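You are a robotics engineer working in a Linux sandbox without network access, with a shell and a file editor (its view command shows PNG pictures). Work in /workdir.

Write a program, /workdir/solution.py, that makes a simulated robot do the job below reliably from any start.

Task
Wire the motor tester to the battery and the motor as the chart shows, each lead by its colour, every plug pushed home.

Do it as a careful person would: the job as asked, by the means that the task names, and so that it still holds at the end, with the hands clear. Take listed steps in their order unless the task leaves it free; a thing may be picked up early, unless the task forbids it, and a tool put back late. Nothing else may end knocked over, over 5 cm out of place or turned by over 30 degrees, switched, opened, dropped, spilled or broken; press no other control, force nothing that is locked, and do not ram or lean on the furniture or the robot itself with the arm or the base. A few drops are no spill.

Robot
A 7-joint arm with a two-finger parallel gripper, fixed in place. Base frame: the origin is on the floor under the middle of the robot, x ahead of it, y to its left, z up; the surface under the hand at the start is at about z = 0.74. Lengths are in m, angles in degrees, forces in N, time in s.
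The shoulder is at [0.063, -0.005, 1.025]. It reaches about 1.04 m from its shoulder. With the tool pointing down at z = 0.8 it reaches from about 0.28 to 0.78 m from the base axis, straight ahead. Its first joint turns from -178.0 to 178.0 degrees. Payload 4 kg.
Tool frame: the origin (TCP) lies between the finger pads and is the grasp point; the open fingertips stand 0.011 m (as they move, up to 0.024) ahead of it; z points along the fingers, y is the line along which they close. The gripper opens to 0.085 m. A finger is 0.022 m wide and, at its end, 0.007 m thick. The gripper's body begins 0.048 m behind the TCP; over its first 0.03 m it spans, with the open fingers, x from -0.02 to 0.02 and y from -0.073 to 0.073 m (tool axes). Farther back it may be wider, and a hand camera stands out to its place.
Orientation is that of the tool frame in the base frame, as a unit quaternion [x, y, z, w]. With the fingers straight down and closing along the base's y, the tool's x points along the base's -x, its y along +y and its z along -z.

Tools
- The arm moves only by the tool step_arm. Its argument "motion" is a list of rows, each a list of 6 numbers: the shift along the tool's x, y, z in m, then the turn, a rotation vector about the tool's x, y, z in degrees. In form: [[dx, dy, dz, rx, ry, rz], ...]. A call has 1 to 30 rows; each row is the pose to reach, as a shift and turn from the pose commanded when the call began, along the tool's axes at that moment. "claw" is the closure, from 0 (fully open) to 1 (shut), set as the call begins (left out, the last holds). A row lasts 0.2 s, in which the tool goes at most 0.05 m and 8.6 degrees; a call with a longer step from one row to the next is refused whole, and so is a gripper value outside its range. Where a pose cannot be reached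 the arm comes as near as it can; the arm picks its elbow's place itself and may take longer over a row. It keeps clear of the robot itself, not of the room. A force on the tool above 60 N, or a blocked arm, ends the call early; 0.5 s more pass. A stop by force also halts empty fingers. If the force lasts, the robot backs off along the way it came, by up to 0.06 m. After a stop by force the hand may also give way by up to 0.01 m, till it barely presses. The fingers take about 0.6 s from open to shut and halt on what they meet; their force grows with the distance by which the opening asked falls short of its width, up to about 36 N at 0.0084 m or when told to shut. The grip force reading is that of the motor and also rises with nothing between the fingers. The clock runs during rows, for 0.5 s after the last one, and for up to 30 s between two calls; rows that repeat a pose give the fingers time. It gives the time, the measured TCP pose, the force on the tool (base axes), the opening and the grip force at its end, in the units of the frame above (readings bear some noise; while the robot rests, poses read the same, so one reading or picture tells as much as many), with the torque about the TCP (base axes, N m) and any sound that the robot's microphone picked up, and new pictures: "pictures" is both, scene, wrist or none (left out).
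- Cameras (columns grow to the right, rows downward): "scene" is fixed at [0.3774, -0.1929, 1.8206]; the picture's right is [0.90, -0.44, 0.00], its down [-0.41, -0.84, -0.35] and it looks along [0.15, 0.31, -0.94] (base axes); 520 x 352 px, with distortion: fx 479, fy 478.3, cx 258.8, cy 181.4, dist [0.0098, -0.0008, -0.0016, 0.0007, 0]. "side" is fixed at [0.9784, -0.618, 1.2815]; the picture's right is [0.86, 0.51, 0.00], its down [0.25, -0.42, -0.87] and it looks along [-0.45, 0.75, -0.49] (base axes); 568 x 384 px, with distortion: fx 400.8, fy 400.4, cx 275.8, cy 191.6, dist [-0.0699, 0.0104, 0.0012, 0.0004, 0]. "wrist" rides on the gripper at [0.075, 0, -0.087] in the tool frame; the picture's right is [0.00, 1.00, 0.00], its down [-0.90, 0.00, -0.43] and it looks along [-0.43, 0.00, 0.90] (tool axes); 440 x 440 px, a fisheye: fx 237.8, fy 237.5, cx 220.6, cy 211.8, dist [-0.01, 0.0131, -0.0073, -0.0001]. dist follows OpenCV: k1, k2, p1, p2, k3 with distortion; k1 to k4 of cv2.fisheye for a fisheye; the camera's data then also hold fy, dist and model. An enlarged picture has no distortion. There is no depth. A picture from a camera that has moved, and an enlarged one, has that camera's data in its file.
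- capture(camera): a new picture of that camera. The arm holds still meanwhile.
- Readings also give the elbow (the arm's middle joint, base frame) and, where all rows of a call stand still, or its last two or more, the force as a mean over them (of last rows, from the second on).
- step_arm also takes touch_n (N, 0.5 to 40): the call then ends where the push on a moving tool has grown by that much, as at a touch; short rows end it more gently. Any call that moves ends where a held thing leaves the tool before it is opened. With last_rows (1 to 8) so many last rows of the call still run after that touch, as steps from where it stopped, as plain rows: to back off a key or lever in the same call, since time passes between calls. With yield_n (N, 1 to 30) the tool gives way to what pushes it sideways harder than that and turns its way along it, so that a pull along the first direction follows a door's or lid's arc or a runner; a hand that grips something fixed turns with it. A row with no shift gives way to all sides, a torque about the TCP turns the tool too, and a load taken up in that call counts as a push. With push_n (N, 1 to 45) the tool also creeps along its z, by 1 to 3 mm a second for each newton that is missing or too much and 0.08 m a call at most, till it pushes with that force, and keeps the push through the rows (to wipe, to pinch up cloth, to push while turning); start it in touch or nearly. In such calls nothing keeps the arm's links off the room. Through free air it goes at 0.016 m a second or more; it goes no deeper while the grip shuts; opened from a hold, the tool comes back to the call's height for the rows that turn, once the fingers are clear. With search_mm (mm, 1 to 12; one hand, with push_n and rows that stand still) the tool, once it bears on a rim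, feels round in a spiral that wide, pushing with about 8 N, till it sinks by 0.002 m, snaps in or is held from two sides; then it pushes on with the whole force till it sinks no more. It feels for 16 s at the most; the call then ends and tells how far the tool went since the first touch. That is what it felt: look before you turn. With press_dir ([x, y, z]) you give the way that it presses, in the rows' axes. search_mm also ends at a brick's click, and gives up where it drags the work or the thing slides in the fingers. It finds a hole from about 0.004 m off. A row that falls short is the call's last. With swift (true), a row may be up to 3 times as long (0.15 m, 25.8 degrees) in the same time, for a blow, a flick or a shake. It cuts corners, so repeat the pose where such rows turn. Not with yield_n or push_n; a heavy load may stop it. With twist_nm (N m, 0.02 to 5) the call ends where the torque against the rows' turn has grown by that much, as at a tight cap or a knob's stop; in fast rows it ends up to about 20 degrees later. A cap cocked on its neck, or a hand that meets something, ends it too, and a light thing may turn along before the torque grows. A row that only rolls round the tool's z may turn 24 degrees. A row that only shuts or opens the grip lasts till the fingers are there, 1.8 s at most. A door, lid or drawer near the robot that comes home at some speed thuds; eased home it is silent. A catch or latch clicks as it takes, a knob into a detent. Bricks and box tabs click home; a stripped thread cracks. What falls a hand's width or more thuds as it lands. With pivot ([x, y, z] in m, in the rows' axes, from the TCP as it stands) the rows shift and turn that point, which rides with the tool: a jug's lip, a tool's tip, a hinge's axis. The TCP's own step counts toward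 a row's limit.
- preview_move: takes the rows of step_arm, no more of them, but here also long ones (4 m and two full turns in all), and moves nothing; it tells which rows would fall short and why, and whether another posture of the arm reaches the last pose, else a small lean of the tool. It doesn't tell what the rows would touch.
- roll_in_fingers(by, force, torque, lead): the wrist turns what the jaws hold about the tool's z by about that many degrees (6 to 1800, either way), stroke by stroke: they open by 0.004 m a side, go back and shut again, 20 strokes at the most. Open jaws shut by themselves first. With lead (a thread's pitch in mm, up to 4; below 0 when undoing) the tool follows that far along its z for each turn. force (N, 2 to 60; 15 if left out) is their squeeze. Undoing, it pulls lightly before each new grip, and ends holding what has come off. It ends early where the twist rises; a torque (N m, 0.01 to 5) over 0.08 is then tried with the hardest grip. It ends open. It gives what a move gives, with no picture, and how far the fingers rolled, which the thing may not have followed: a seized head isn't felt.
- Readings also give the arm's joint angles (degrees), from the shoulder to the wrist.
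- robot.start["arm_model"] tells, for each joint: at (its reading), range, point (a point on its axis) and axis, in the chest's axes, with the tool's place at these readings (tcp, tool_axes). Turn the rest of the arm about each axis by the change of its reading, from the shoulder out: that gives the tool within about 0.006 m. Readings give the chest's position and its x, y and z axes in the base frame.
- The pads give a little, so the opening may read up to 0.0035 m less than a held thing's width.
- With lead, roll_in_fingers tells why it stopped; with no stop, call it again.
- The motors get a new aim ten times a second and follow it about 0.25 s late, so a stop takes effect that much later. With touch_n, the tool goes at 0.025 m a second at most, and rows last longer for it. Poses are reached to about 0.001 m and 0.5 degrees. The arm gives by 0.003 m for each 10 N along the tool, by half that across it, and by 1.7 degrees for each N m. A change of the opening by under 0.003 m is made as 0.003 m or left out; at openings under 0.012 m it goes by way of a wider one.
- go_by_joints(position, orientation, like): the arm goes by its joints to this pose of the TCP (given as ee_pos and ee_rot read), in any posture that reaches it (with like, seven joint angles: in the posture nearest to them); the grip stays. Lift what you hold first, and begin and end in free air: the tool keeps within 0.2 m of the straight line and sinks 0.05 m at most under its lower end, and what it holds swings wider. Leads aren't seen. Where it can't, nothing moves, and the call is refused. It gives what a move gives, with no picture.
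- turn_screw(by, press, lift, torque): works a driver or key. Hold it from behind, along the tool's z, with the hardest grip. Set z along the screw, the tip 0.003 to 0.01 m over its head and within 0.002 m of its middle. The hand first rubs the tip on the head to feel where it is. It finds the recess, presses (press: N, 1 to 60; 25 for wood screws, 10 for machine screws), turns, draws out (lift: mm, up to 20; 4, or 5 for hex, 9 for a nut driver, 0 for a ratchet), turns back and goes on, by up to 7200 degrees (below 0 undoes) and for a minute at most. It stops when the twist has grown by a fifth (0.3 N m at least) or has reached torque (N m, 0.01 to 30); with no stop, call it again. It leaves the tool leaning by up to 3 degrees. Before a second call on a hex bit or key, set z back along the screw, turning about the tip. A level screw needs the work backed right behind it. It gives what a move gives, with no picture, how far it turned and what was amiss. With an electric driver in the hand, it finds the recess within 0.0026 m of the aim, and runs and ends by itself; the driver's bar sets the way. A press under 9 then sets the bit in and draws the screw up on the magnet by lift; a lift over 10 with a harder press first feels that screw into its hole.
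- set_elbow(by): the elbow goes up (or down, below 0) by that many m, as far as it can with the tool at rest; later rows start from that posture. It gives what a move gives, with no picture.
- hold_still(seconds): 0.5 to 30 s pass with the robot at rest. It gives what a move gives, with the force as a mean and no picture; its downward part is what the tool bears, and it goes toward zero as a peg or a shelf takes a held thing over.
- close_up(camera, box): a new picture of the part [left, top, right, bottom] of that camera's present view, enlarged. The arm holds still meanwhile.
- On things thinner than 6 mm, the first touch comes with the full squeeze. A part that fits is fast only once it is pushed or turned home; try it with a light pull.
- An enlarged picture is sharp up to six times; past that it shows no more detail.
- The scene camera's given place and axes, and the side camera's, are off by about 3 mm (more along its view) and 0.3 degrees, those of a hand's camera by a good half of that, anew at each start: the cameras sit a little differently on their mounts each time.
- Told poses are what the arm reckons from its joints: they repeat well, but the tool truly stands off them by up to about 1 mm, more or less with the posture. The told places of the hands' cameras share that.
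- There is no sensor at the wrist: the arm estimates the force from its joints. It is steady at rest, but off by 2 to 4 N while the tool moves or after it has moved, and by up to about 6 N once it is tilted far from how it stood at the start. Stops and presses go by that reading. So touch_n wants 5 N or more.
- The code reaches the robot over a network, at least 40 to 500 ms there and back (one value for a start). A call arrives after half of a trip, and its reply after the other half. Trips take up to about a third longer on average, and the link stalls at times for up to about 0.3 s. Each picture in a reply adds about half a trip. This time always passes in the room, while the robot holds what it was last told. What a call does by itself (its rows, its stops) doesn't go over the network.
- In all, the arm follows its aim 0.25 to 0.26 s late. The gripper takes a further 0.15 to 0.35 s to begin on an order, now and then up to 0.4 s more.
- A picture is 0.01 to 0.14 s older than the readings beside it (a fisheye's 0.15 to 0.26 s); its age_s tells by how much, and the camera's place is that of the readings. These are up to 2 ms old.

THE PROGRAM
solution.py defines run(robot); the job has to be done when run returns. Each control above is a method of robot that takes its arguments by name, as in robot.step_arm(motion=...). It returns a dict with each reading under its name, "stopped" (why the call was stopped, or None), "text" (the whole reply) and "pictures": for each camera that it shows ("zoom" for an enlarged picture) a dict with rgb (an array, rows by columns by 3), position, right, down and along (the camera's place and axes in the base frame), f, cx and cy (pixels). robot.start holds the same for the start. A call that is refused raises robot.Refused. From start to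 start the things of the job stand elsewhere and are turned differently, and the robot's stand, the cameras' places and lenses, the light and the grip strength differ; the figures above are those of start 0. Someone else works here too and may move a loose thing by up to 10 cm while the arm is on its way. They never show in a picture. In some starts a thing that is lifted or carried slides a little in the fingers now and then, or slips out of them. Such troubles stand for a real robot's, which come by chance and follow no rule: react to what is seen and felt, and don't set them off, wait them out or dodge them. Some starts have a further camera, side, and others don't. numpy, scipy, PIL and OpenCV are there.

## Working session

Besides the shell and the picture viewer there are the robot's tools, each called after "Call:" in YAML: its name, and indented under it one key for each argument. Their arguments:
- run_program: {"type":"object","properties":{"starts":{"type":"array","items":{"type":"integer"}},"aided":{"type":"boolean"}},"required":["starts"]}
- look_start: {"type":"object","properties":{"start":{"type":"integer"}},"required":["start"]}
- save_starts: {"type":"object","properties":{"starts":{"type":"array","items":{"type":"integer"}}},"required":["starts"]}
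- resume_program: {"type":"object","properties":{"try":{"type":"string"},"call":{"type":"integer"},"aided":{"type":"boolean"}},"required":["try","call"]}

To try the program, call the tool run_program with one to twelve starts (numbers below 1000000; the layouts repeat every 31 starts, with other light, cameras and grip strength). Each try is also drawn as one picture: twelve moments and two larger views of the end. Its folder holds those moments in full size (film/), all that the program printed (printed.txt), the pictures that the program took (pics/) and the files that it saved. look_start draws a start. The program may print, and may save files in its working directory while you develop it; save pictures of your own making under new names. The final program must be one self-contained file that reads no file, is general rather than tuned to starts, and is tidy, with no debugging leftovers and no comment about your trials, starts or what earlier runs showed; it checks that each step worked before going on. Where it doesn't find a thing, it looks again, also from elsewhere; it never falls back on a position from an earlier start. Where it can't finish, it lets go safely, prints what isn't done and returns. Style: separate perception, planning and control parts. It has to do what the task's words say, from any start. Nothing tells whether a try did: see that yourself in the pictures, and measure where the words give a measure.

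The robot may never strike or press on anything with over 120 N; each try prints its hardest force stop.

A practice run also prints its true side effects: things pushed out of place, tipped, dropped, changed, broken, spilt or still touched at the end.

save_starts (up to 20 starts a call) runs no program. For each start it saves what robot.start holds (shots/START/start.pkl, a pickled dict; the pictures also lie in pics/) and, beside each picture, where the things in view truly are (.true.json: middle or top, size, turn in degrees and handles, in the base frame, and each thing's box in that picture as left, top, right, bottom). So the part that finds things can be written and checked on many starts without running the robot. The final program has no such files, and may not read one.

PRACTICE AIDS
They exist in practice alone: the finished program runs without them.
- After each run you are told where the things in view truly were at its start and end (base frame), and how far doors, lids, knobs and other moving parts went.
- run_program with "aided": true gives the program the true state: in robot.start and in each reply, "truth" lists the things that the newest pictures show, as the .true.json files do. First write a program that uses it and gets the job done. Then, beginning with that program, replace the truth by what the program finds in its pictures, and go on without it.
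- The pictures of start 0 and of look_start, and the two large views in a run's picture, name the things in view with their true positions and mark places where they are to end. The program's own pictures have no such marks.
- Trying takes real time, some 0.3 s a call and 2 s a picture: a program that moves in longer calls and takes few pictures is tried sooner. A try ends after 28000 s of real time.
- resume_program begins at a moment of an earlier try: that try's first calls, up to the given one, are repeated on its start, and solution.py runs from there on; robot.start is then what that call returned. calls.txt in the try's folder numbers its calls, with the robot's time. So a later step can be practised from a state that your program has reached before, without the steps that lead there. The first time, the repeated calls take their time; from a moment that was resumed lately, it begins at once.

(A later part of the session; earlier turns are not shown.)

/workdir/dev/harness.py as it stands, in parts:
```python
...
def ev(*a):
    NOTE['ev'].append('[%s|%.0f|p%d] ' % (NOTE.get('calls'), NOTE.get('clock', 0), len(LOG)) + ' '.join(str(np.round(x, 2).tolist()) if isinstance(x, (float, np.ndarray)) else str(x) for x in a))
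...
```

Call:
run_program:
  starts: [7,23,11,28]

```text
start 7: the program ran to its end; ended at 1780 s after 973 calls; force stops 0; side effects: none; picture: runs/045_start7/film.png
truly, at the start (base frame, m): black lead middle [0.38, 0.421, 0.743]; black plug middle [0.284, 0.555, 0.746], turned 63.0 degrees; black plug middle [0.476, 0.287, 0.746], turned 139.0 degrees; red lead middle [0.319, 0.347, 0.743]; red plug middle [0.208, 0.483, 0.746], turned -143.0 degrees; red plug middle [0.433, 0.215, 0.746], turned 45.0 degrees; blue lead middle [0.743, 0.109, 0.743]; blue plug middle [0.609, 0.182, 0.746], turned -171.0 degrees; blue plug middle [0.881, 0.042, 0.746], turned 69.0 degrees; yellow lead middle [0.741, 0.086, 0.744]; yellow plug middle [0.654, 0.212, 0.746], turned 29.0 degrees; yellow plug middle [0.828, -0.04, 0.746], turned -149.0 degrees; orange lead middle [0.553, 0.025, 0.743]; orange plug middle [0.423, 0.105, 0.746], turned 58.0 degrees; orange plug middle [0.68, -0.06, 0.746], turned -127.0 degrees
truly, at the end (base frame, m): black lead middle [0.463, 0.386, 0.771]; black plug middle [0.492, 0.461, 0.78], turned -153.0 degrees; black plug middle [0.537, 0.34, 0.774], turned 135.0 degrees; red lead middle [0.446, 0.427, 0.789]; red plug middle [0.411, 0.542, 0.78], turned 40.0 degrees; red plug middle [0.512, 0.365, 0.774], turned 135.0 degrees; blue lead middle [0.584, 0.197, 0.764]; blue plug middle [0.57, 0.307, 0.774], turned 99.0 degrees; blue plug middle [0.7, 0.177, 0.774], turned -45.0 degrees; yellow lead middle [0.618, 0.173, 0.777]; yellow plug middle [0.595, 0.282, 0.774], turned 130.0 degrees; yellow plug middle [0.725, 0.152, 0.774], turned -45.0 degrees; orange lead middle [0.633, 0.143, 0.768]; orange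 plug middle [0.619, 0.257, 0.774], turned 143.0 degrees; orange plug middle [0.749, 0.127, 0.774], turned -14.0 degrees; wiring chart middle [0.677, 0.519, 0.873], turned -41.0 degrees
The blue plug for the motor: the plug does not go in.
The yellow plug for the motor: lost.
The yellow plug for the motor: something is in the fingers' way.
The yellow plug for the motor: something is in the fingers' way.
The red plug for the tester: the fingers shut to 0.0 mm instead of 11.4 mm.
The red plug for the battery: lost.
seated 10 cpu 63

start 23: the program ran to its end; ended at 2614 s after 1492 calls; force stops 0; side effects: none; picture: runs/045_start23/film.png
truly, at the start (base frame, m): black lead middle [0.456, 0.084, 0.743]; black plug middle [0.454, 0.25, 0.746], turned 28.0 degrees; black plug middle [0.458, -0.08, 0.746], turned 104.0 degrees; red lead middle [0.316, -0.003, 0.743]; red plug middle [0.321, 0.172, 0.746], turned 176.0 degrees; red plug middle [0.317, -0.178, 0.746], turned 5.0 degrees; blue lead middle [0.494, -0.245, 0.743]; blue plug middle [0.496, -0.092, 0.746], turned 178.0 degrees; blue plug middle [0.498, -0.398, 0.746], turned 4.0 degrees; yellow lead middle [0.495, -0.339, 0.745]; yellow plug middle [0.514, -0.186, 0.746], turned 163.0 degrees; yellow plug middle [0.485, -0.491, 0.746], turned 164.0 degrees; orange lead middle [0.3, -0.309, 0.743]; orange plug middle [0.286, -0.156, 0.746], turned 4.0 degrees; orange plug middle [0.308, -0.461, 0.746], turned -180.0 degrees; wiring chart middle [0.788, -0.001, 0.873], turned -97.0 degrees
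truly, at the end (base frame, m): black lead middle [0.495, -0.016, 0.787]; black plug middle [0.574, 0.028, 0.78], turned 164.0 degrees; black plug middle [0.519, -0.089, 0.774], turned 90.0 degrees; red lead middle [0.491, 0.046, 0.779]; red plug middle [0.574, 0.142, 0.78], turned 30.0 degrees; red plug middle [0.52, -0.054, 0.774], turned -90.0 degrees; blue lead middle [0.451, -0.227, 0.771]; blue plug middle [0.52, -0.136, 0.774], turned 86.0 degrees; blue plug middle [0.52, -0.32, 0.774], turned -30.0 degrees; yellow lead middle [0.454, -0.258, 0.764]; yellow plug middle [0.52, -0.171, 0.774], turned 91.0 degrees; yellow plug middle [0.52, -0.355, 0.774], turned 90.0 degrees; orange lead middle [0.448, -0.296, 0.771]; orange plug middle [0.52, -0.206, 0.774], turned -154.0 degrees; orange plug middle [0.52, -0.39, 0.774], turned -92.0 degrees; wiring chart middle [0.788, -0.001, 0.873], turned -97.0 degrees
The yellow plug for the tester: the fingers shut to 0.0 mm instead of 11.4 mm.
The blue plug for the tester: the fingers shut to 0.0 mm instead of 11.4 mm.
The blue plug for the motor: the fingers shut to 0.0 mm instead of 11.4 mm.
The orange plug for the motor: lost.
The red plug for the tester: the fingers shut to 0.0 mm instead of 11.4 mm.
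The red plug for the tester: the plug does not go in.
The black plug for the tester: lost.
The black plug for the battery: the plug does not go in.
The black plug for the battery: something is in the fingers' way.
The black plug for the battery: something is in the fingers' way.
The red plug for the battery: the plug does not go in.
The red plug for the battery: the lead is not where it seemed to be.
The red plug for the battery: the lead is not where it seemed to be.
The red plug for the battery: the fingers shut to 0.0 mm instead of 4.0 mm.
The red plug for the battery: the lead is not where it seemed to be.
The red plug for the battery: the lead is not where it seemed to be.
The red plug for the battery: the lead is not where it seemed to be.
The red plug for the battery: the lead is not where it seemed to be.
seated 10 cpu 117

start 11: the program ran to its end; ended at 1416 s after 843 calls; force stops 0; side effects: none; picture: runs/045_start11/film.png
truly, at the start (base frame, m): black lead middle [0.383, 0.348, 0.744]; black plug middle [0.317, 0.5, 0.746], turned 19.0 degrees; black plug middle [0.448, 0.197, 0.746], turned -157.0 degrees; red lead middle [0.379, 0.418, 0.743]; red plug middle [0.234, 0.516, 0.746], turned -127.0 degrees; red plug middle [0.526, 0.323, 0.746], turned 61.0 degrees; blue lead middle [0.711, 0.114, 0.743]; blue plug middle [0.591, 0.209, 0.746], turned -129.0 degrees; blue plug middle [0.833, 0.022, 0.746], turned 53.0 degrees; yellow lead middle [0.605, 0.048, 0.743]; yellow plug middle [0.545, 0.188, 0.746], turned -163.0 degrees; yellow plug middle [0.666, -0.093, 0.746], turned 61.0 degrees; orange lead middle [0.674, -0.021, 0.744]; orange plug middle [0.547, 0.065, 0.746], turned -34.0 degrees; orange plug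 middle [0.796, -0.111, 0.746], turned -125.0 degrees
truly, at the end (base frame, m): black lead middle [0.511, 0.337, 0.806]; black plug middle [0.527, 0.426, 0.78], turned -16.0 degrees; black plug middle [0.572, 0.305, 0.774], turned 141.0 degrees; red lead middle [0.461, 0.39, 0.778]; red plug middle [0.447, 0.506, 0.78], turned -20.0 degrees; red plug middle [0.547, 0.33, 0.774], turned -46.0 degrees; blue lead middle [0.621, 0.16, 0.761]; blue plug middle [0.605, 0.271, 0.774], turned 123.0 degrees; blue plug middle [0.735, 0.141, 0.774], turned -49.0 degrees; yellow lead middle [0.649, 0.136, 0.766]; yellow plug middle [0.63, 0.247, 0.774], turned -40.0 degrees; yellow plug middle [0.76, 0.117, 0.774], turned 135.0 degrees; orange lead middle [0.67, 0.109, 0.77]; orange plug middle [0.655, 0.222, 0.774], turned 135.0 degrees; orange plug middle [0.785, 0.092, 0.774], turned 135.0 degrees; wiring chart middle [0.695, 0.523, 0.873], turned -44.0 degrees
The blue plug for the tester: the fingers shut to 0.0 mm instead of 11.4 mm.
The blue plug for the motor: lost.
The orange plug for the tester: lost.
seated 10 cpu 54

start 28: the program ran to its end; ended at 1556 s after 944 calls; force stops 0; side effects: none; picture: runs/045_start28/film.png
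truly, at the start (base frame, m): black lead middle [0.531, 0.069, 0.744]; black plug middle [0.557, 0.231, 0.746], turned 11.0 degrees; black plug middle [0.522, -0.097, 0.746], turned 154.0 degrees; red lead middle [0.482, 0.081, 0.743]; red plug middle [0.481, 0.256, 0.746], turned 178.0 degrees; red plug middle [0.489, -0.094, 0.746], turned 6.0 degrees; blue lead middle [0.498, -0.349, 0.743]; blue plug middle [0.505, -0.196, 0.746], turned 177.0 degrees; blue plug middle [0.497, -0.502, 0.746], turned -1.0 degrees; yellow lead middle [0.404, -0.247, 0.743]; yellow plug middle [0.393, -0.094, 0.746], turned -176.0 degrees; yellow plug middle [0.416, -0.4, 0.746], turned -174.0 degrees; orange lead middle [0.431, -0.317, 0.743]; orange plug middle [0.418, -0.164, 0.746], turned 4.0 degrees; orange plug middle [0.439, -0.47, 0.746], turned -180.0 degrees
truly, at the end (base frame, m): black lead middle [0.497, -0.006, 0.792]; black plug middle [0.574, 0.028, 0.78], turned 115.0 degrees; black plug middle [0.52, -0.089, 0.774], turned 58.0 degrees; red lead middle [0.506, 0.044, 0.783]; red plug middle [0.574, 0.142, 0.78], turned 16.0 degrees; red plug middle [0.52, -0.054, 0.774], turned -66.0 degrees; blue lead middle [0.452, -0.222, 0.77]; blue plug middle [0.52, -0.136, 0.774], turned 90.0 degrees; blue plug middle [0.52, -0.32, 0.774], turned 89.0 degrees; yellow lead middle [0.45, -0.263, 0.773]; yellow plug middle [0.52, -0.171, 0.774], turned 90.0 degrees; yellow plug middle [0.52, -0.355, 0.774], turned 90.0 degrees; orange lead middle [0.449, -0.296, 0.769]; orange plug middle [0.52, -0.206, 0.774], turned 99.0 degrees; orange plug middle [0.52, -0.39, 0.774], turned -90.0 degrees; wiring chart middle [0.764, -0.036, 0.873], turned -80.0 degrees
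The blue plug for the tester: lost.
The blue plug for the motor: the fingers shut to 0.0 mm instead of 11.4 mm.
The orange plug for the motor: lost.
seated 10 cpu 69
```

```bash
cd /workdir && python - <<'EOF'
import glob,re
for d in sorted(glob.glob('runs/04[35]_start*')):
    L=open(d+'/ev.txt').read().splitlines()
    for i,l in enumerate(L):
        if 'ODD regrip' in l and all('] out ' in x for x in L[i-3:i]):
            r=[' '.join(x.split()[-2:]) for x in L[i-3:i]]
            nxt=[re.sub(r'^\[.*?\] ','',x)[:46] for x in L[i+1:i+6] if 'down err' not in x and 'REFUSED' not in x][:1]
            print(d[5:8],d.split('start')[1],l.split()[-2],r,nxt)
EOF
```

```text
043 16 4 ['0.96 7.5', '0.66 7.0', '0.69 6.75'] ['push 0 tip [0.57, -0.04, 1.4] ang 2.8 heard: s']
043 16 7 ['0.35 -2.75', '0.32 5.75', '0.31 -3.0'] ['push 0 tip [4.52, 0.11, 0.82] ang 2.7  | None ']
043 16 6 ['0.88 0.5', '0.44 0.25', '0.6 0.0'] ['push 0 tip [0.05, 0.18, 2.11] ang 3.1  | None ']
043 16 9 ['0.75 5.5', '0.57 5.5', '0.46 5.25'] ['push 0 tip [0.47, 0.21, 1.1] ang 2.3 heard: sn']
043 16 5 ['0.89 0.0', '0.76 1.25', '0.79 0.0'] ['push 0 tip [0.22, 0.08, 1.45] ang 2.4  | None ']
043 16 2 ['0.61 5.25', '0.83 5.75', '0.54 5.0'] ['push 0 tip [-0.0, -0.09, 0.97] ang 2.2 heard: ']
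043 16 3 ['0.94 0.0', '0.61 -0.25', '0.61 -0.25'] ['push 0 tip [0.33, -0.15, 1.36] ang 3.1  | None']
043 16 1 ['0.78 4.75', '0.75 6.0', '0.83 4.25'] ['push 0 tip [2.73, 0.96, 3.29] ang 2.0 heard: s']
043 16 0 ['0.88 1.5', '0.96 1.0', '0.86 0.5'] ['push 0 tip [1.51, 1.51, 2.93] ang 2.1  | None ']
043 23 5 ['0.92 7.0', '0.73 7.25', '0.74 8.0'] ['push 0 tip [2.99, 0.17, 2.2] ang 2.7 heard: sn']
043 23 4 ['0.33 -2.0', '0.74 15.5', '0.08 None'] ['TROUBLE the fingers shut to 0.0 mm instead of ']
043 23 4 ['0.93 13.75', '0.36 -2.0', '0.15 None'] ['TROUBLE the fingers shut to 0.0 mm instead of ']
043 23 7 ['0.55 9.0', '0.74 9.0', '0.35 7.75'] ['push 0 tip [2.54, 0.37, 3.36] ang 2.4  | None ']
043 23 6 ['0.38 -3.0', '0.19 None', '0.5 13.75'] ['TROUBLE the fingers shut to 0.0 mm instead of ']
043 23 9 ['0.36 5.75', '0.49 8.25', '0.26 None'] ['push 0 tip [3.97, 0.11, 1.46] ang 2.4 heard: s']
043 23 2 ['0.88 6.75', '0.75 7.0', '0.74 6.5'] ['push 0 tip [0.86, -0.1, 2.46] ang 2.5 heard: s']
043 23 3 ['0.88 6.25', '0.47 7.0', '0.46 6.25'] ['push 0 tip [3.25, -0.03, 3.95] ang 2.8 heard: ']
043 23 0 ['0.9 5.5', '0.93 6.0', '0.98 5.5'] ['push 0 tip [2.83, 0.62, 1.55] ang 1.4 heard: s']
043 7 4 ['0.94 6.75', '0.83 6.75', '0.81 6.75'] ['push 0 tip [0.19, -0.01, 1.58] ang 2.2 heard: ']
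043 7 7 ['0.02 None', '0.37 -2.25', '-0.09 None'] ['TROUBLE the fingers shut to 0.0 mm instead of ']
043 7 8 ['0.74 7.0', '0.69 7.75', '0.39 5.75'] ['push 0 tip [-0.26, -0.08, 0.88] ang 1.9 heard:']
043 7 6 ['0.83 7.25', '0.66 7.0', '0.77 7.75'] ['push 0 tip [0.13, -0.19, 0.72] ang 2.4 heard: ']
043 7 9 ['0.92 0.25', '0.78 0.25', '0.81 0.0'] ['push 0 tip [0.06, -0.08, 0.77] ang 2.0  | None']
043 7 2 ['0.69 7.0', '0.76 8.0', '0.48 6.75'] ['push 0 tip [0.78, 0.11, 1.47] ang 2.8 heard: s']
043 7 3 ['0.95 5.25', '0.7 5.25', '0.63 5.0'] ['push 0 tip [1.14, -0.07, 1.11] ang 2.1 heard: ']
043 7 1 ['0.75 4.75', '0.67 5.5', '0.91 5.0'] ['push 0 tip [-3.13, 0.83, 3.24] ang 2.5  | None']
043 7 0 ['0.9 7.25', '0.84 7.25', '0.94 7.0'] ['push 0 tip [-0.93, 0.53, 3.37] ang 2.0  | None']
045 11 4 ['0.29 None', '0.32 -0.5', '0.05 None'] ['TROUBLE the fingers shut to 0.0 mm instead of ']
045 11 5 ['0.83 7.75', '0.59 8.0', '0.63 8.0'] ['push 4 tip [-1.19, 1.11, 0.52] ang 3.6 heard: ']
045 11 8 ['0.89 5.75', '0.76 5.5', '0.56 5.5'] ['push 4 tip [0.04, 0.73, 0.54] ang 1.8 heard: s']
045 11 9 ['0.86 0.25', '0.77 0.5', '0.83 0.25'] ['HEARD step_arm heard: pop']
045 11 2 ['0.87 0.25', '0.69 0.25', '0.82 0.25'] ['HEARD step_arm heard: pop']
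045 11 3 ['0.91 8.75', '0.51 8.0', '0.33 12.25'] ['push 4 tip [0.18, 0.58, 0.17] ang 3.0 heard: s']
045 11 1 ['0.89 6.0', '0.69 6.0', '0.9 6.5'] ['push 4 tip [0.86, 0.19, 1.28] ang 1.5 heard: s']
045 11 0 ['0.91 5.0', '0.92 4.75', '0.8 5.5'] ['push 4 tip [1.99, -0.01, 1.68] ang 2.9 heard: ']
045 23 5 ['0.91 12.5', '0.2 None', '0.09 None'] ['TROUBLE the fingers shut to 0.0 mm instead of ']
045 23 8 ['0.41 5.0', '0.48 5.75', '0.35 4.0'] ['push 4 tip [3.08, -0.03, -0.22] ang 1.6 heard:']
045 23 4 ['0.88 13.25', '0.22 None', '0.21 None'] ['TROUBLE the fingers shut to 0.0 mm instead of ']
045 23 7 ['-0.21 None', '0.0 None', '0.52 10.75'] ['TROUBLE the fingers shut to 0.0 mm instead of ']
045 23 6 ['0.89 0.25', '0.8 0.5', '0.61 -0.25'] ['HEARD step_arm heard: pop']
045 23 2 ['0.66 14.5', '0.11 None', '0.2 None'] ['TROUBLE the fingers shut to 0.0 mm instead of ']
045 23 1 ['0.91 0.0', '0.95 -0.25', '0.96 0.25'] ['push 4 tip [-7.63, -0.69, 0.23] ang 1.8  |  w ']
045 23 0 ['0.94 5.5', '0.91 5.5', '0.95 5.5'] ['STOP step_arm stopped in row 4: the held thing']
045 28 7 ['-0.14 None', '-0.0 None', '0.33 9.25'] ['TROUBLE the fingers shut to 0.0 mm instead of ']
045 28 6 ['0.94 0.25', '0.79 0.5', '0.69 -0.25'] ['HEARD step_arm heard: pop']
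045 28 5 ['0.88 6.0', '0.71 6.25', '0.7 6.0'] ['push 4 tip [-0.21, -0.39, 0.11] ang 1.5 heard:']
045 28 8 ['0.87 6.0', '0.74 5.75', '0.62 5.25'] ['push 4 tip [-0.52, -0.06, 0.31] ang 1.5 heard:']
045 28 2 ['0.94 -0.25', '0.79 0.0', '0.68 0.0'] ['HEARD step_arm heard: pop']
045 28 3 ['0.62 6.75', '0.65 6.5', '0.17 None'] ['push 4 tip [0.12, -0.41, 0.35] ang 2.4 heard: ']
045 28 1 ['0.31 -3.0', '0.42 6.5', '0.4 13.25'] ['push 4 tip [3.29, 0.38, 1.29] ang 1.0 heard: s']
045 28 0 ['0.66 7.0', '0.48 7.75', '0.47 -2.5'] ['push 4 tip [-1.22, -0.53, 1.14] ang 1.6 heard:']
045 7 4 ['0.94 9.0', '0.73 9.0', '0.76 9.0'] ['push 4 tip [0.96, -0.16, 0.12] ang 2.8 heard: ']
045 7 7 ['0.94 6.25', '0.81 6.25', '0.69 6.75'] ['push 4 tip [-4.88, -10.69, -5.09] ang 0.5  | s']
045 7 5 ['0.91 7.0', '0.67 8.5', '0.62 7.75'] ['push 4 tip [-0.69, -0.32, 0.12] ang 3.2 heard:']
045 7 6 ['0.86 4.5', '0.76 4.5', '0.73 5.0'] ['push 4 tip [-0.33, 0.1, -0.26] ang 1.6 heard: ']
045 7 9 ['0.66 8.75', '0.54 8.0', '0.43 7.0'] ['push 4 tip [1.01, -0.07, -0.11] ang 2.9 heard:']
045 7 2 ['0.3 -3.0', '0.28 None', '0.02 None'] ['TROUBLE the fingers shut to 0.0 mm instead of ']
045 7 3 ['0.96 4.25', '0.72 4.75', '0.66 4.75'] ['push 4 tip [1.32, -0.34, 0.06] ang 1.7 heard: ']
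045 7 1 ['0.75 4.75', '0.64 5.0', '0.83 5.0'] ['push 4 tip [1.9, 0.5, 1.1] ang 2.8 heard: snap']
```

```bash
cd /workdir && wc -l src/*.py && cat src/50_job.py
```

```text
  125 src/00_head.py
   62 src/10_kin.py
   37 src/11_hand.py
   60 src/20_view.py
  111 src/21_rings.py
   43 src/22_bench.py
  296 src/23_plugs.py
   25 src/24_chart.py
   82 src/30_plan.py
  399 src/31_transfer.py
   74 src/40_control.py
  381 src/50_job.py
 1695 total
# ======================================================================================
# The job
# ======================================================================================

HOME = 3.5 * MM  # the most that a plug which has snapped in may seem to stand out
LATCHED = 9 * MM  # the same, as long as no plug has been heard to pop out since
GENTLE, FIRM, HARD = 12, 24, 30  # forces (N): the limit in carrying, the push for a plug, and for a stiff one


class Job:
    """Looks, plans and moves by turns, until every plug is seen to be home."""

    def __init__(self, robot):
        self.arm = Arm(robot)
        self.reach = Reach(self.arm.kinematics)
        self.bench = None
        self.snapped = {}  # for each socket whose plug has snapped in, the number of pops until then
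        self.tried = []  # the places reached for since the last plug was seated
        self.failures = 0  # the steps that have failed since then
        self.strain = 0  # the signs, since then, that a lead is tangled

    # ---- Getting about -----------------------------------------------------------------

    def rise(self):
        """Lifts the hand to where it can swing; if a lead hangs on the fingers, slackens it and sheds it."""
        low = self.arm.pose
        if low.p[2] < TRAVEL_HEIGHT - 0.01 and not self.arm.move(self.reach.high_pose(low), step=0.04):
            self.arm.move(low.shifted((self.arm.pose.p - low.p) / 2))
            self.arm.grip(FULL_OPENING)
            self.arm.move(self.reach.high_pose(low), touch_n=GENTLE)
            self.arm.grip(20 * MM)

    def travel(self, routes):
        """Takes the best of the routes for which the robot finds a way, and gives it."""
        for route in by_cost(routes)[:30]:
            self.rise()
            if self.arm.swing(route):
                if not self.arm.stopped and np.linalg.norm(route.goal.p - route.high.p) > 2 * MM:
                    self.arm.move(route.goal, step=0.04)
                if self.arm.stopped:
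                    raise Trouble(f"the arm was stopped: {self.arm.stopped}")
                return route
        raise Trouble("the arm finds no way there")

    def choose(self, options):
        """Takes the best of the routes that head the options, and gives the rest of its option."""
        taken = self.travel([option[0] for option in options])
        return next(option[1:] for option in options if option[0] is taken)

    def look(self, eye, target, heading=None):
        """Brings the camera to about the eye, and tells whether that worked."""
        heading = heading_of(eye - target) if heading is None else heading
        try:
            self.travel(plan_view(self.reach, self.arm.joints, self.arm.mount, eye, target, heading))
        except Trouble:
            return False
        return True

    # ---- Looking -----------------------------------------------------------------------

    def search_devices(self):
        """Looks round until the sockets of all three devices are seen, and gives their rough poses."""
        rings, looks = [], 0
        for radius, azimuth in itertools.product((0.37, 0.45, 0.3), (25, -10, 60, -45, 95)):
            row = level(azimuth) * (radius + 0.25) + (TABLE + 0.03) * UP
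            if self.look(level(azimuth) * radius + (TABLE + 0.35) * UP, row):
                for side in (-0.24, -0.08, 0.08, 0.24):
                    rings += find_rings(self.arm.close_up(row + side * level(azimuth + 90), 0.13))
                looks += 1
                poses = match_devices(rings, lenient=looks > 2)
                if poses:
                    return poses
        raise Trouble("the tester, the battery and the motor are not all to be found")

    def measure_bench(self):
        """Looks at each device from several sides, which also calibrates the camera and the joints."""
        rough, rings = self.search_devices(), []
        centres = {name: pose.apply(socket_places(name).mean(axis=0)) for name, pose in rough.items()}
        names = ("motor", "tester", "battery")
        for side, ahead, height in ((0.07, 0.17, 0.25), (0.02, 0.16, 0.19), (0.12, 0.2, 0.22)):
            for name, sign in itertools.product(names, (1, -1)):
                if self.look(rough[name].apply([sign * side, -ahead, height]), centres[name]):
                    rings += find_rings(self.arm.close_up(centres[name], 0.105))
            for heading in heading_of(rough["battery"].R[:, 1]) + np.array([60, -60]):
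                if self.look(centres["battery"] + side * level(heading) + 0.2 * UP, centres["battery"], heading):
                    rings += find_rings(self.arm.close_up(centres["battery"], 0.08))
            poses, calibration, sure = refine_devices(rough, rings, self.arm.kinematics)
            names = [name for name in rough if sure[name] < 2]
            if not names:
                break
        for name in names:
            if name != "battery" or not sure[name]:
                raise Trouble(f"the sockets of the {name} can't be made out")
        self.arm.calibration, self.bench = calibration, Bench(poses)

    def read_wiring(self):
        """Reads from the chart which colour belongs in each socket, from another place if need be."""
        bench = self.bench
        for eye in ((-0.05, -0.15, 0.34), (0.1, -0.05, 0.36), (-0.1, -0.18, 0.34), (-0.1, 0, 0.32), (0.05, 0, 0.32)):
            if self.look(bench.frame.apply(eye), bench.chart.apply([0, 0, 0.17])):
                tiles = [self.arm.close_up(bench.chart.apply([x, 0, 0.17]), 0.13) for x in (-0.19, 0, 0.19)]
                reading = read_chart(tiles, bench.chart)
                if reading:
                    bench.wiring, middle = reading
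                    bench.chart = bench.chart.shifted(middle * bench.chart.R[:, 0])
                    return
        raise Trouble("the chart can't be read")

    def overlook(self, x):
        """A sight from above on the table before the devices, round x along their row, or None."""
        area = self.bench.frame.shifted(self.bench.frame.R @ [x, -0.11, 0])
        if not self.look(area.apply([0, -0.01, 0.4]), area.apply([0, -0.01, 0]), self.bench.facing):
            return None
        tiles = [self.arm.close_up(area.apply(corner), 0.14) for corner in grid((-0.125, 0.125), (0.08, -0.1), (0,))]
        return from_above(tiles, area, (0.32, 0.22))

    def survey(self, needed):
        """The leads that are not done, and the sights that were taken until the loose plugs of those needed showed."""
        bench, leads, sights = self.bench, {}, []
        plugs, cable = ({colour: [] for colour in bench.open_colours()} for _ in range(2))
        for x in np.array([0.19, -0.19, 0.37, 0]) * bench.side(needed[0]) - 0.02:
            sight = self.overlook(x)
            if sight is None:
                continue
            sights.append(sight)
            for colour in plugs:
                plugs[colour] += find_plugs(sight, colour, bench.fixtures())
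                cable[colour] += find_cable(sight, colour, bench.fixtures())
                if plugs[colour] or cable[colour]:
                    leads[colour] = trace_lead(plugs[colour], cable[colour], bench.root(colour))
            if all(colour in leads and all(map(leads[colour].shows, leads[colour].loose)) for colour in needed):
                break
        return leads, sights

    def inspect(self, colour, piece, transfer):
        """The piece as it lies now, from two close views, and those sights."""
        sights = []
        for pose in transfer.lookouts():
            if sights and not self.arm.move(pose):
                raise Trouble(f"the arm was stopped: {self.arm.stopped}")
            sights.append(Sight(self.arm.close_up(piece.middle, 0.055)))
        seen = find_plugs(sights[0], colour, self.bench.devices)[:1] if piece.is_plug else []
        piece = max((fit_piece(sights, colour, guess) for guess in [piece, *seen]), key=lambda fit: fit.match)
        if piece.match < 0.45:
            raise Trouble("the lead is not where it seemed to be")
        return piece, sights

    def is_home(self, index, out):
        """Whether a plug that seems to stand out so far is home, by what has been heard of it."""
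        return (out is not None and index in self.snapped
                and out <= (LATCHED if self.snapped[index] == self.arm.pops else HOME))

    def examine(self, indices):
        """How far those plugs stand out that are not home in these sockets of one device; None for an empty one."""
        bench = self.bench
        target = np.mean([bench.sockets[k].seat.at(-0.025) for k in indices], axis=0)
        upright = bench.sockets[indices[0]].upright
        back, height, heading = (0.2, 0.17, None) if upright else (0.04, 0.21, bench.facing)
        readings = {k: [] for k in indices}
        for aside in (0, 0.06, -0.06):
            if readings and self.look(target + bench.frame.R @ [aside, -back, height], target, heading):
                sight = Sight(self.arm.close_up(target, 0.1))
                for k in readings:
                    readings[k].append(stand_out(sight, bench.wiring[k], bench.sockets[k].seat))
                readings = {k: outs for k, outs in readings.items() if not self.is_home(k, outs[0])}
        seen = {k: [out for out in outs if out is not None] for k, outs in readings.items() if outs}
        medians = {k: np.median(outs) if outs else None for k, outs in seen.items()}
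        return {k: out for k, out in medians.items() if not self.is_home(k, out)}

    # ---- Handling ----------------------------------------------------------------------

    def grasp(self, pose, opening, radius):
        """Sets the open fingers down from above, feeling for the last stretch, and shuts them on a piece."""
        self.arm.follow(straight(self.arm.pose, pose.shifted(HOVER * UP)), claw=1 - opening / FULL_OPENING)
        if not self.arm.stopped and self.arm.move(pose.shifted(0.02 * UP), step=0.02):
            self.arm.move(pose, step=0.004, touch_n=GENTLE)
        if np.linalg.norm(self.arm.pose.p - pose.p) > 2.5 * MM:
            raise Trouble("something is in the fingers' way")
        self.arm.grip(0)
        if not -3 * MM < self.arm.width - 2 * radius < 1.8 * MM:
            raise Trouble(f"the fingers shut to {self.arm.width / MM:.1f} mm instead of {2 * radius / MM:.1f} mm")

    def let_go(self):
        """Opens the fingers a little and draws them back."""
        self.arm.grip(20 * MM)
        self.arm.move(self.arm.pose.shifted(-0.04 * self.arm.pose.R[:, 2]), step=0.015)

    def take(self, colour, errands, sights):
        """Takes hold for the best of the errands and gives its transfer, or gives None if there is no way to.

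        The more steps have been in vain, the more awkward a grip it puts up with.
        """
        limit = 40 + 20 * max(self.failures, len(self.tried) - 6)
        errands = [errand for errand in errands if tries_at(self.tried, errand.piece.middle) < 2 + self.failures // 4]
        options = plan_takes(self.reach, self.arm.joints, errands, sights, limit)
        if not options:
            return None
        errand, transfer = self.choose(options)
        self.tried.append(errand.piece.middle)
        piece, sights = self.inspect(colour, errand.piece, transfer)
        transfer = best_transfer(self.reach, self.arm.joints, self.arm.pose, errand.plan(piece, sights), limit + 30)
        if transfer is not None:
            self.grasp(transfer.tool(transfer.lying), transfer.grip.opening, piece.radius)
        return transfer

    def put_back(self, transfer):
        """Takes what the fingers still hold back along its way, down to the table."""
        if self.arm.width > 1 * MM:
            way = transfer.way_back()
            nearest = np.argmin([np.linalg.norm(pose.p - self.arm.pose.p) for pose in way])
            if self.arm.move(way[nearest], step=0.008):
                self.arm.follow(way[nearest:], touch_n=GENTLE)

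    def carry(self, transfer):
        """Carries the plug that was just taken to before its socket, and gives its pose in the tool frame."""
        held = self.arm.pose.inverse().then(frame_of(transfer.lying))
        held = Pose(held.p * [1, 0, 1], transfer.grip.tool().R.T)
        if not self.arm.follow([frame_of(state).then(held.inverse()) for state in transfer.carry], touch_n=GENTLE):
            if self.arm.width < 1 * MM:
                raise Trouble("the plug slipped out of the fingers")
            self.strain += 2
            raise Trouble("the lead is caught on something")
        return held

    def insert(self, held, seat):
        """Sets the plug in the fingers before its socket, feels for the hole, and pushes until it snaps in."""
        before = seat.shifted(-(PIN_LENGTH + 3 * MM) * seat.R[:, 0]).then(held.inverse())

        def short():
            return -seat.local(self.arm.pose.then(held).p)[0]

        for search in (4, 7):
            for _ in range(2):
                self.arm.move(before, step=0.005)
            self.arm.push(held, FIRM, search_mm=search)
            sank = "sank" in (self.arm.stopped or "")
            if sank and "snap" not in self.arm.heard and 1 * MM < short() < 12 * MM:
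                self.arm.push(held, HARD)
            if "snap" in self.arm.heard and short() < 8 * MM:
                return
            if short() < (1 * MM if sank else 13 * MM):
                break
        raise Trouble("the plug does not go in")

    def drag(self, colour, end, leads, sights):
        """Lays an end of a lead in the open, and tells whether there was a way to take hold for that."""
        transfer = self.take(colour, plan_drags(self.bench, leads, colour, end, sights, self.tried), sights)
        if transfer is not None:
            if not self.arm.follow([transfer.tool(state) for state in transfer.carry], touch_n=GENTLE):
                self.put_back(transfer)
            self.let_go()
        return transfer is not None

    def regrip(self, index, out):
        """Takes hold of a plug that is in its socket, and gives a transfer whose way back leads to the table."""
        pose, transfer = self.choose(plan_regrips(self.reach, self.arm.joints, self.bench.without(index), index, out))
        self.grasp(pose, transfer.grip.opening, PLUG_RADIUS)
        return transfer

    def unplug(self, index, transfer):
        """Pulls out the plug that the fingers hold, and lays it on the table."""
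        self.bench.seated.discard(index)
        self.snapped.pop(index, None)
        self.put_back(transfer)
        self.let_go()

    def leave_seated(self, index):
        """Lets go of a plug that has just snapped in."""
        self.bench.seated.add(index)
        self.snapped[index] = self.arm.pops
        self.tried, self.failures, self.strain = [], 0, 0
        self.let_go()

    # ---- Wiring ------------------------------------------------------------------------

    def attempt(self, index, tidy):
        """Seats a plug in a socket, or else clears the way for that; if tidy, also for the plugs after it."""
        bench, colour = self.bench, self.bench.wiring[index]
        others = bench.open_colours() if tidy and bench.root(colour) is None else []
        leads, sights = self.survey([colour, *others])
        if colour not in leads:
            raise Trouble("the lead is not to be found")
        if tidy and any(self.drag(*end, leads, sights) for end in ends_to_clear(bench, index, leads)):
            return
        lead, transfer = leads[colour], None
        end = end_for(bench, index, lead)
        if lead.shows(end):
            plan = functools.partial(plan_plugging, bench, colour, bench.sockets[index], lead.ends[1 - end])
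            transfer = self.take(colour, [Errand(lead.plugs[end], plan)], sights)
        if transfer is not None:
            self.plug_in(index, transfer)
        elif not self.drag(colour, end, leads, sights):
            raise Trouble("there is no way to take hold of the lead")

    def plug_in(self, index, transfer):
        """Seats the plug that was just taken; if that fails, lays it back and looks whether it stuck in the socket."""
        try:
            self.insert(self.carry(transfer), frame_of(transfer.goal))
        except Trouble:
            self.put_back(transfer)
            self.let_go()
            out = self.examine([index]).get(index)
            if out is None:
                raise
            self.mend(index, out)
        else:
            self.leave_seated(index)

    def mend(self, index, out):
        """Draws back a plug that stands out of its socket and seats it afresh; if that fails, lays it on the table."""
        transfer = self.regrip(index, out)
        try:
            self.insert(transfer.grip.tool().inverse(), frame_of(transfer.goal))
        except Trouble:
            self.unplug(index, transfer)
            raise
        self.leave_seated(index)

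    def untangle(self, index):
        """Unplugs the other end of a socket's lead, and draws the whole lead out from where it is caught."""
        bench, colour, partner = self.bench, self.bench.wiring[index], self.bench.partner(index)
        self.strain = 0
        if partner in bench.seated:
            self.unplug(partner, self.regrip(partner, 0))
        leads, sights = self.survey([colour])
        if colour in leads:
            own = end_for(bench, index, leads[colour])
            for end in (own, 1 - own):
                if self.drag(colour, 1 - end, leads | {colour: leads[colour].near(end)}, sights):
                    break

    def guarded(self, step, index, *arguments):
        """Makes a step for a socket; if that fails, says so and lets go."""
        try:
            step(index, *arguments)
        except (Trouble, self.arm.robot.Refused) as trouble:
            print(f"The {self.bench.name(index)}: {trouble}.")
            self.failures += 1
            self.strain += 1
            self.let_go()

    def wire(self):
        """Seats all the plugs and checks them, and gives the sockets that are not done."""
        bench, faults = self.bench, {}
        order = plan_order(bench, self.survey(bench.open_colours())[0])
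        for _ in range(4):
            for index, out in faults.items():
                self.snapped.pop(index, None)
                if out is None:
                    bench.seated.discard(index)
                else:
                    bench.seated.add(index)
                    self.guarded(self.mend, index, out)
            attempts = Counter()
            while todo := [k for k in order if k not in bench.seated and attempts[k] < 12]:
                attempts[todo[0]] += 1
                self.guarded(self.attempt, todo[0], attempts[todo[0]] <= 8)
                if self.strain >= 8:
                    self.guarded(self.untangle, todo[0])
            faults = {}
            for name in DEVICES:
                faults |= self.examine([k for k, socket in enumerate(bench.sockets) if socket.device == name])
            if not faults:
                break
        return faults

    def run(self):
        try:
            self.measure_bench()
            self.read_wiring()
            self.arm.grip(20 * MM)
            for index in self.wire():
                print(f"Not done: the {self.bench.name(index)} is not home.")
        except (Trouble, self.arm.robot.Refused) as trouble:
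            print(f"Not done: the wiring, as {trouble}.")
            self.let_go()
        self.rise()


def run(robot):
    Job(robot).run()
```

```bash
cd /workdir && cat src/00_head.py src/40_control.py
```

```text
"""Wire the motor tester to the battery and to the motor, as the chart shows.

Parts: geometry and models, perception, planning, control, and the job itself.
Lengths are in metres and angles in degrees.
"""
import copy
import functools
import itertools
import math
from collections import Counter
from typing import Callable, NamedTuple

import cv2
import numpy as np
from scipy.optimize import least_squares
from scipy.sparse.csgraph import shortest_path
from scipy.spatial import KDTree
from scipy.spatial.transform import Rotation

MM = 0.001
UP = np.array([0.0, 0.0, 1.0])
TABLE = 0.74
COLOURS = ("red", "orange", "yellow", "blue", "black")

# A plug, measured along its axis from the front of its body.
PLUG_RADIUS = 5.7 * MM
PIN_LENGTH = 16 * MM
BODY_LENGTH = 27.5 * MM
SLEEVE_END = -36.5 * MM
CABLE_RADIUS = 2 * MM
LEAD_LENGTH = 0.275  # the least, from a plug's sleeve to the middle of the other plug

# The finger pads, in the tool frame, when nearly shut.
PAD_END = 23.5 * MM
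PAD_HALF_WIDTH = 11 * MM
FULL_OPENING = 85 * MM

# The devices in their own frames (mm): x to the right, y to the back, z up from the table.
# "blocks" are boxes (x0, x1, y0, y1, height) that hold the device.
DEVICES = {
    "tester": dict(sockets=[(-82, 0, 34), (-47, 0, 34), (0, 0, 34), (35, 0, 34), (70, 0, 34)], inward=(0, 1, 0),
                   blocks=[(-104, 92, 0, 81, 62), (-119, 108, -2, 83, 5)]),
    "motor": dict(sockets=[(-35, 0, 34), (0, 0, 34), (35, 0, 34)], inward=(0, 1, 0),
                  blocks=[(-56, 56, 0, 31, 62), (-50, 42, 30, 77, 94), (-71, 71, -2, 79, 5)]),
    "battery": dict(sockets=[(-57, 0, 30), (57, 0, 30)], inward=(0, 0, -1),
                    blocks=[(-70, 70, -29, 21, 30), (-86, 86, -39, 32, 5)]),
}
RING_RADIUS = 7.5 * MM


class Trouble(Exception):
    """A step did not work."""


# ======================================================================================
# Geometry and models
# ======================================================================================

class Pose(NamedTuple):
    p: np.ndarray
    R: np.ndarray

    def apply(self, points):
        return self.p + np.asarray(points) @ self.R.T

    def local(self, points):
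        return (np.asarray(points) - self.p) @ self.R

    def shifted(self, by):
        return Pose(self.p + by, self.R)

    def then(self, other):
        return Pose(self.apply(other.p), self.R @ other.R)

    def inverse(self):
        return Pose(-self.p @ self.R, self.R.T)


def unit(v):
    return np.asarray(v, float) / np.linalg.norm(v, axis=-1, keepdims=True)


def level(heading):
    """The level unit vector with that heading."""
    return np.array([math.cos(math.radians(heading)), math.sin(math.radians(heading)), 0.0])


def heading_of(v):
    return math.degrees(math.atan2(v[1], v[0]))


def wrap(angle):
    return (angle + 180) % 360 - 180


def excess(value, limit):
    return np.maximum(value - limit, 0)


def on_table(x, y, heading, z):
    """An upright pose."""
    return Pose(np.array([x, y, z]), np.column_stack([level(heading), level(heading + 90), UP]))


def hand_axes(heading, tilt, lean=0.0):
    """Tool axes: camera side to the heading, fingertips tilted that way, then leaned sideways."""
    return Rotation.from_euler("ZXY", [heading, 180 + lean, tilt], degrees=True).as_matrix()


def turn_between(a, b):
    return Rotation.from_matrix(a.T @ b).as_rotvec(degrees=True)


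def straight(a, b, step=0.03, turn=7.0):
    """Poses after a, up to b."""
    w = turn_between(a.R, b.R)
    n = max(1, math.ceil(np.linalg.norm(b.p - a.p) / step), math.ceil(np.linalg.norm(w) / turn))
    return [Pose(a.p + (b.p - a.p) * k / n, a.R @ Rotation.from_rotvec(w * k / n, degrees=True).as_matrix())
            for k in range(1, n + 1)]


def grid(*axes):
    return np.array(list(itertools.product(*axes)), float)


# ======================================================================================
# Control
# ======================================================================================

class Arm:
    """Moves the robot, takes its pictures, and keeps its latest readings."""

    def __init__(self, robot):
        self.robot = robot
        self.kinematics = Kinematics(robot.start)
        self.calibration = Calibration(np.zeros(7), Pose(np.zeros(3), np.eye(3)))
        self.pops = 0  # how often a plug has been heard to come out
        self.note(robot.start)
        self.wrist = View(robot.start["pictures"]["wrist"])
        self.mount = Pose(self.pose.local(self.wrist.pose.p), self.pose.R.T @ self.wrist.pose.R)

    def note(self, reply):
        self.joints = np.array(reply["joint angles"])
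        told = Pose(np.array(reply["ee_pos"]), Rotation.from_quat(reply["ee_rot"]).as_matrix())
        self.pose = self.kinematics.drift(self.joints, self.calibration.joints).then(told)
        self.width = reply["width"]
        self.stopped = reply["stopped"]
        self.heard = " ".join(line for line in reply["text"].splitlines() if line.startswith("heard"))
        self.pops += "pop" in self.heard
        self.steady = False

    def rows(self, poses):
        """The poses as shifts and turns from the present one."""
        return [[*self.pose.local(pose.p).tolist(), *turn_between(self.pose.R, pose.R).tolist()] for pose in poses]

    def follow(self, poses, **options):
        """Goes along the poses, and tells whether nothing stopped the arm."""
        for first in range(0, len(poses), 20):
            self.note(self.robot.step_arm(motion=self.rows(poses[first:first + 20]), **options))
            if self.stopped:
                return False
        return True

    def move(self, pose, step=0.03, **options):
        """Goes straight to the pose, and tells whether nothing stopped the arm."""
        return self.follow(straight(self.pose, pose, step) + [pose], **options)

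    def grip(self, opening):
        self.note(self.robot.step_arm(motion=[[0.0] * 6], claw=1 - opening / FULL_OPENING))

    def swing(self, route):
        """Goes by the joints to the high pose of a route, and tells whether the robot found a way."""
        try:
            self.note(self.robot.go_by_joints(position=route.high.p.tolist(), like=route.posture.tolist(),
                                              orientation=Rotation.from_matrix(route.high.R).as_quat().tolist()))
        except self.robot.Refused:
            return False
        return True

    def close_up(self, point, radius):
        """An enlarged picture from the hand's camera of what lies within the radius round a point."""
        if not self.steady:
            self.note(self.robot.hold_still(seconds=0.5))
            self.steady = True
        local = self.mount.local(self.pose.local(point))
        size = self.wrist.rgb.shape[0]
        half = round(np.clip(self.wrist.focal[0] * math.atan2(radius, np.linalg.norm(local)), size / 12, size / 2))
        u, v = np.clip(self.wrist.pixels(local).round(), half, size - half).astype(int).tolist()
        reply = self.robot.close_up(camera="wrist", box=[u - half, v - half, u + half, v + half])
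        view = View(reply["pictures"]["zoom"], self.joints)
        view.pose = self.calibration.corrected(self.kinematics, view)
        return view

    def push(self, plug, force, **options):
        """Pushes a plug, which is given in the tool frame, along its pin."""
        self.note(self.robot.step_arm(motion=[[0.0] * 6] * 10, push_n=force, **options,
                                      press_dir=plug.R[:, 0].tolist(), pivot=plug.apply([PIN_LENGTH, 0, 0]).tolist()))
```

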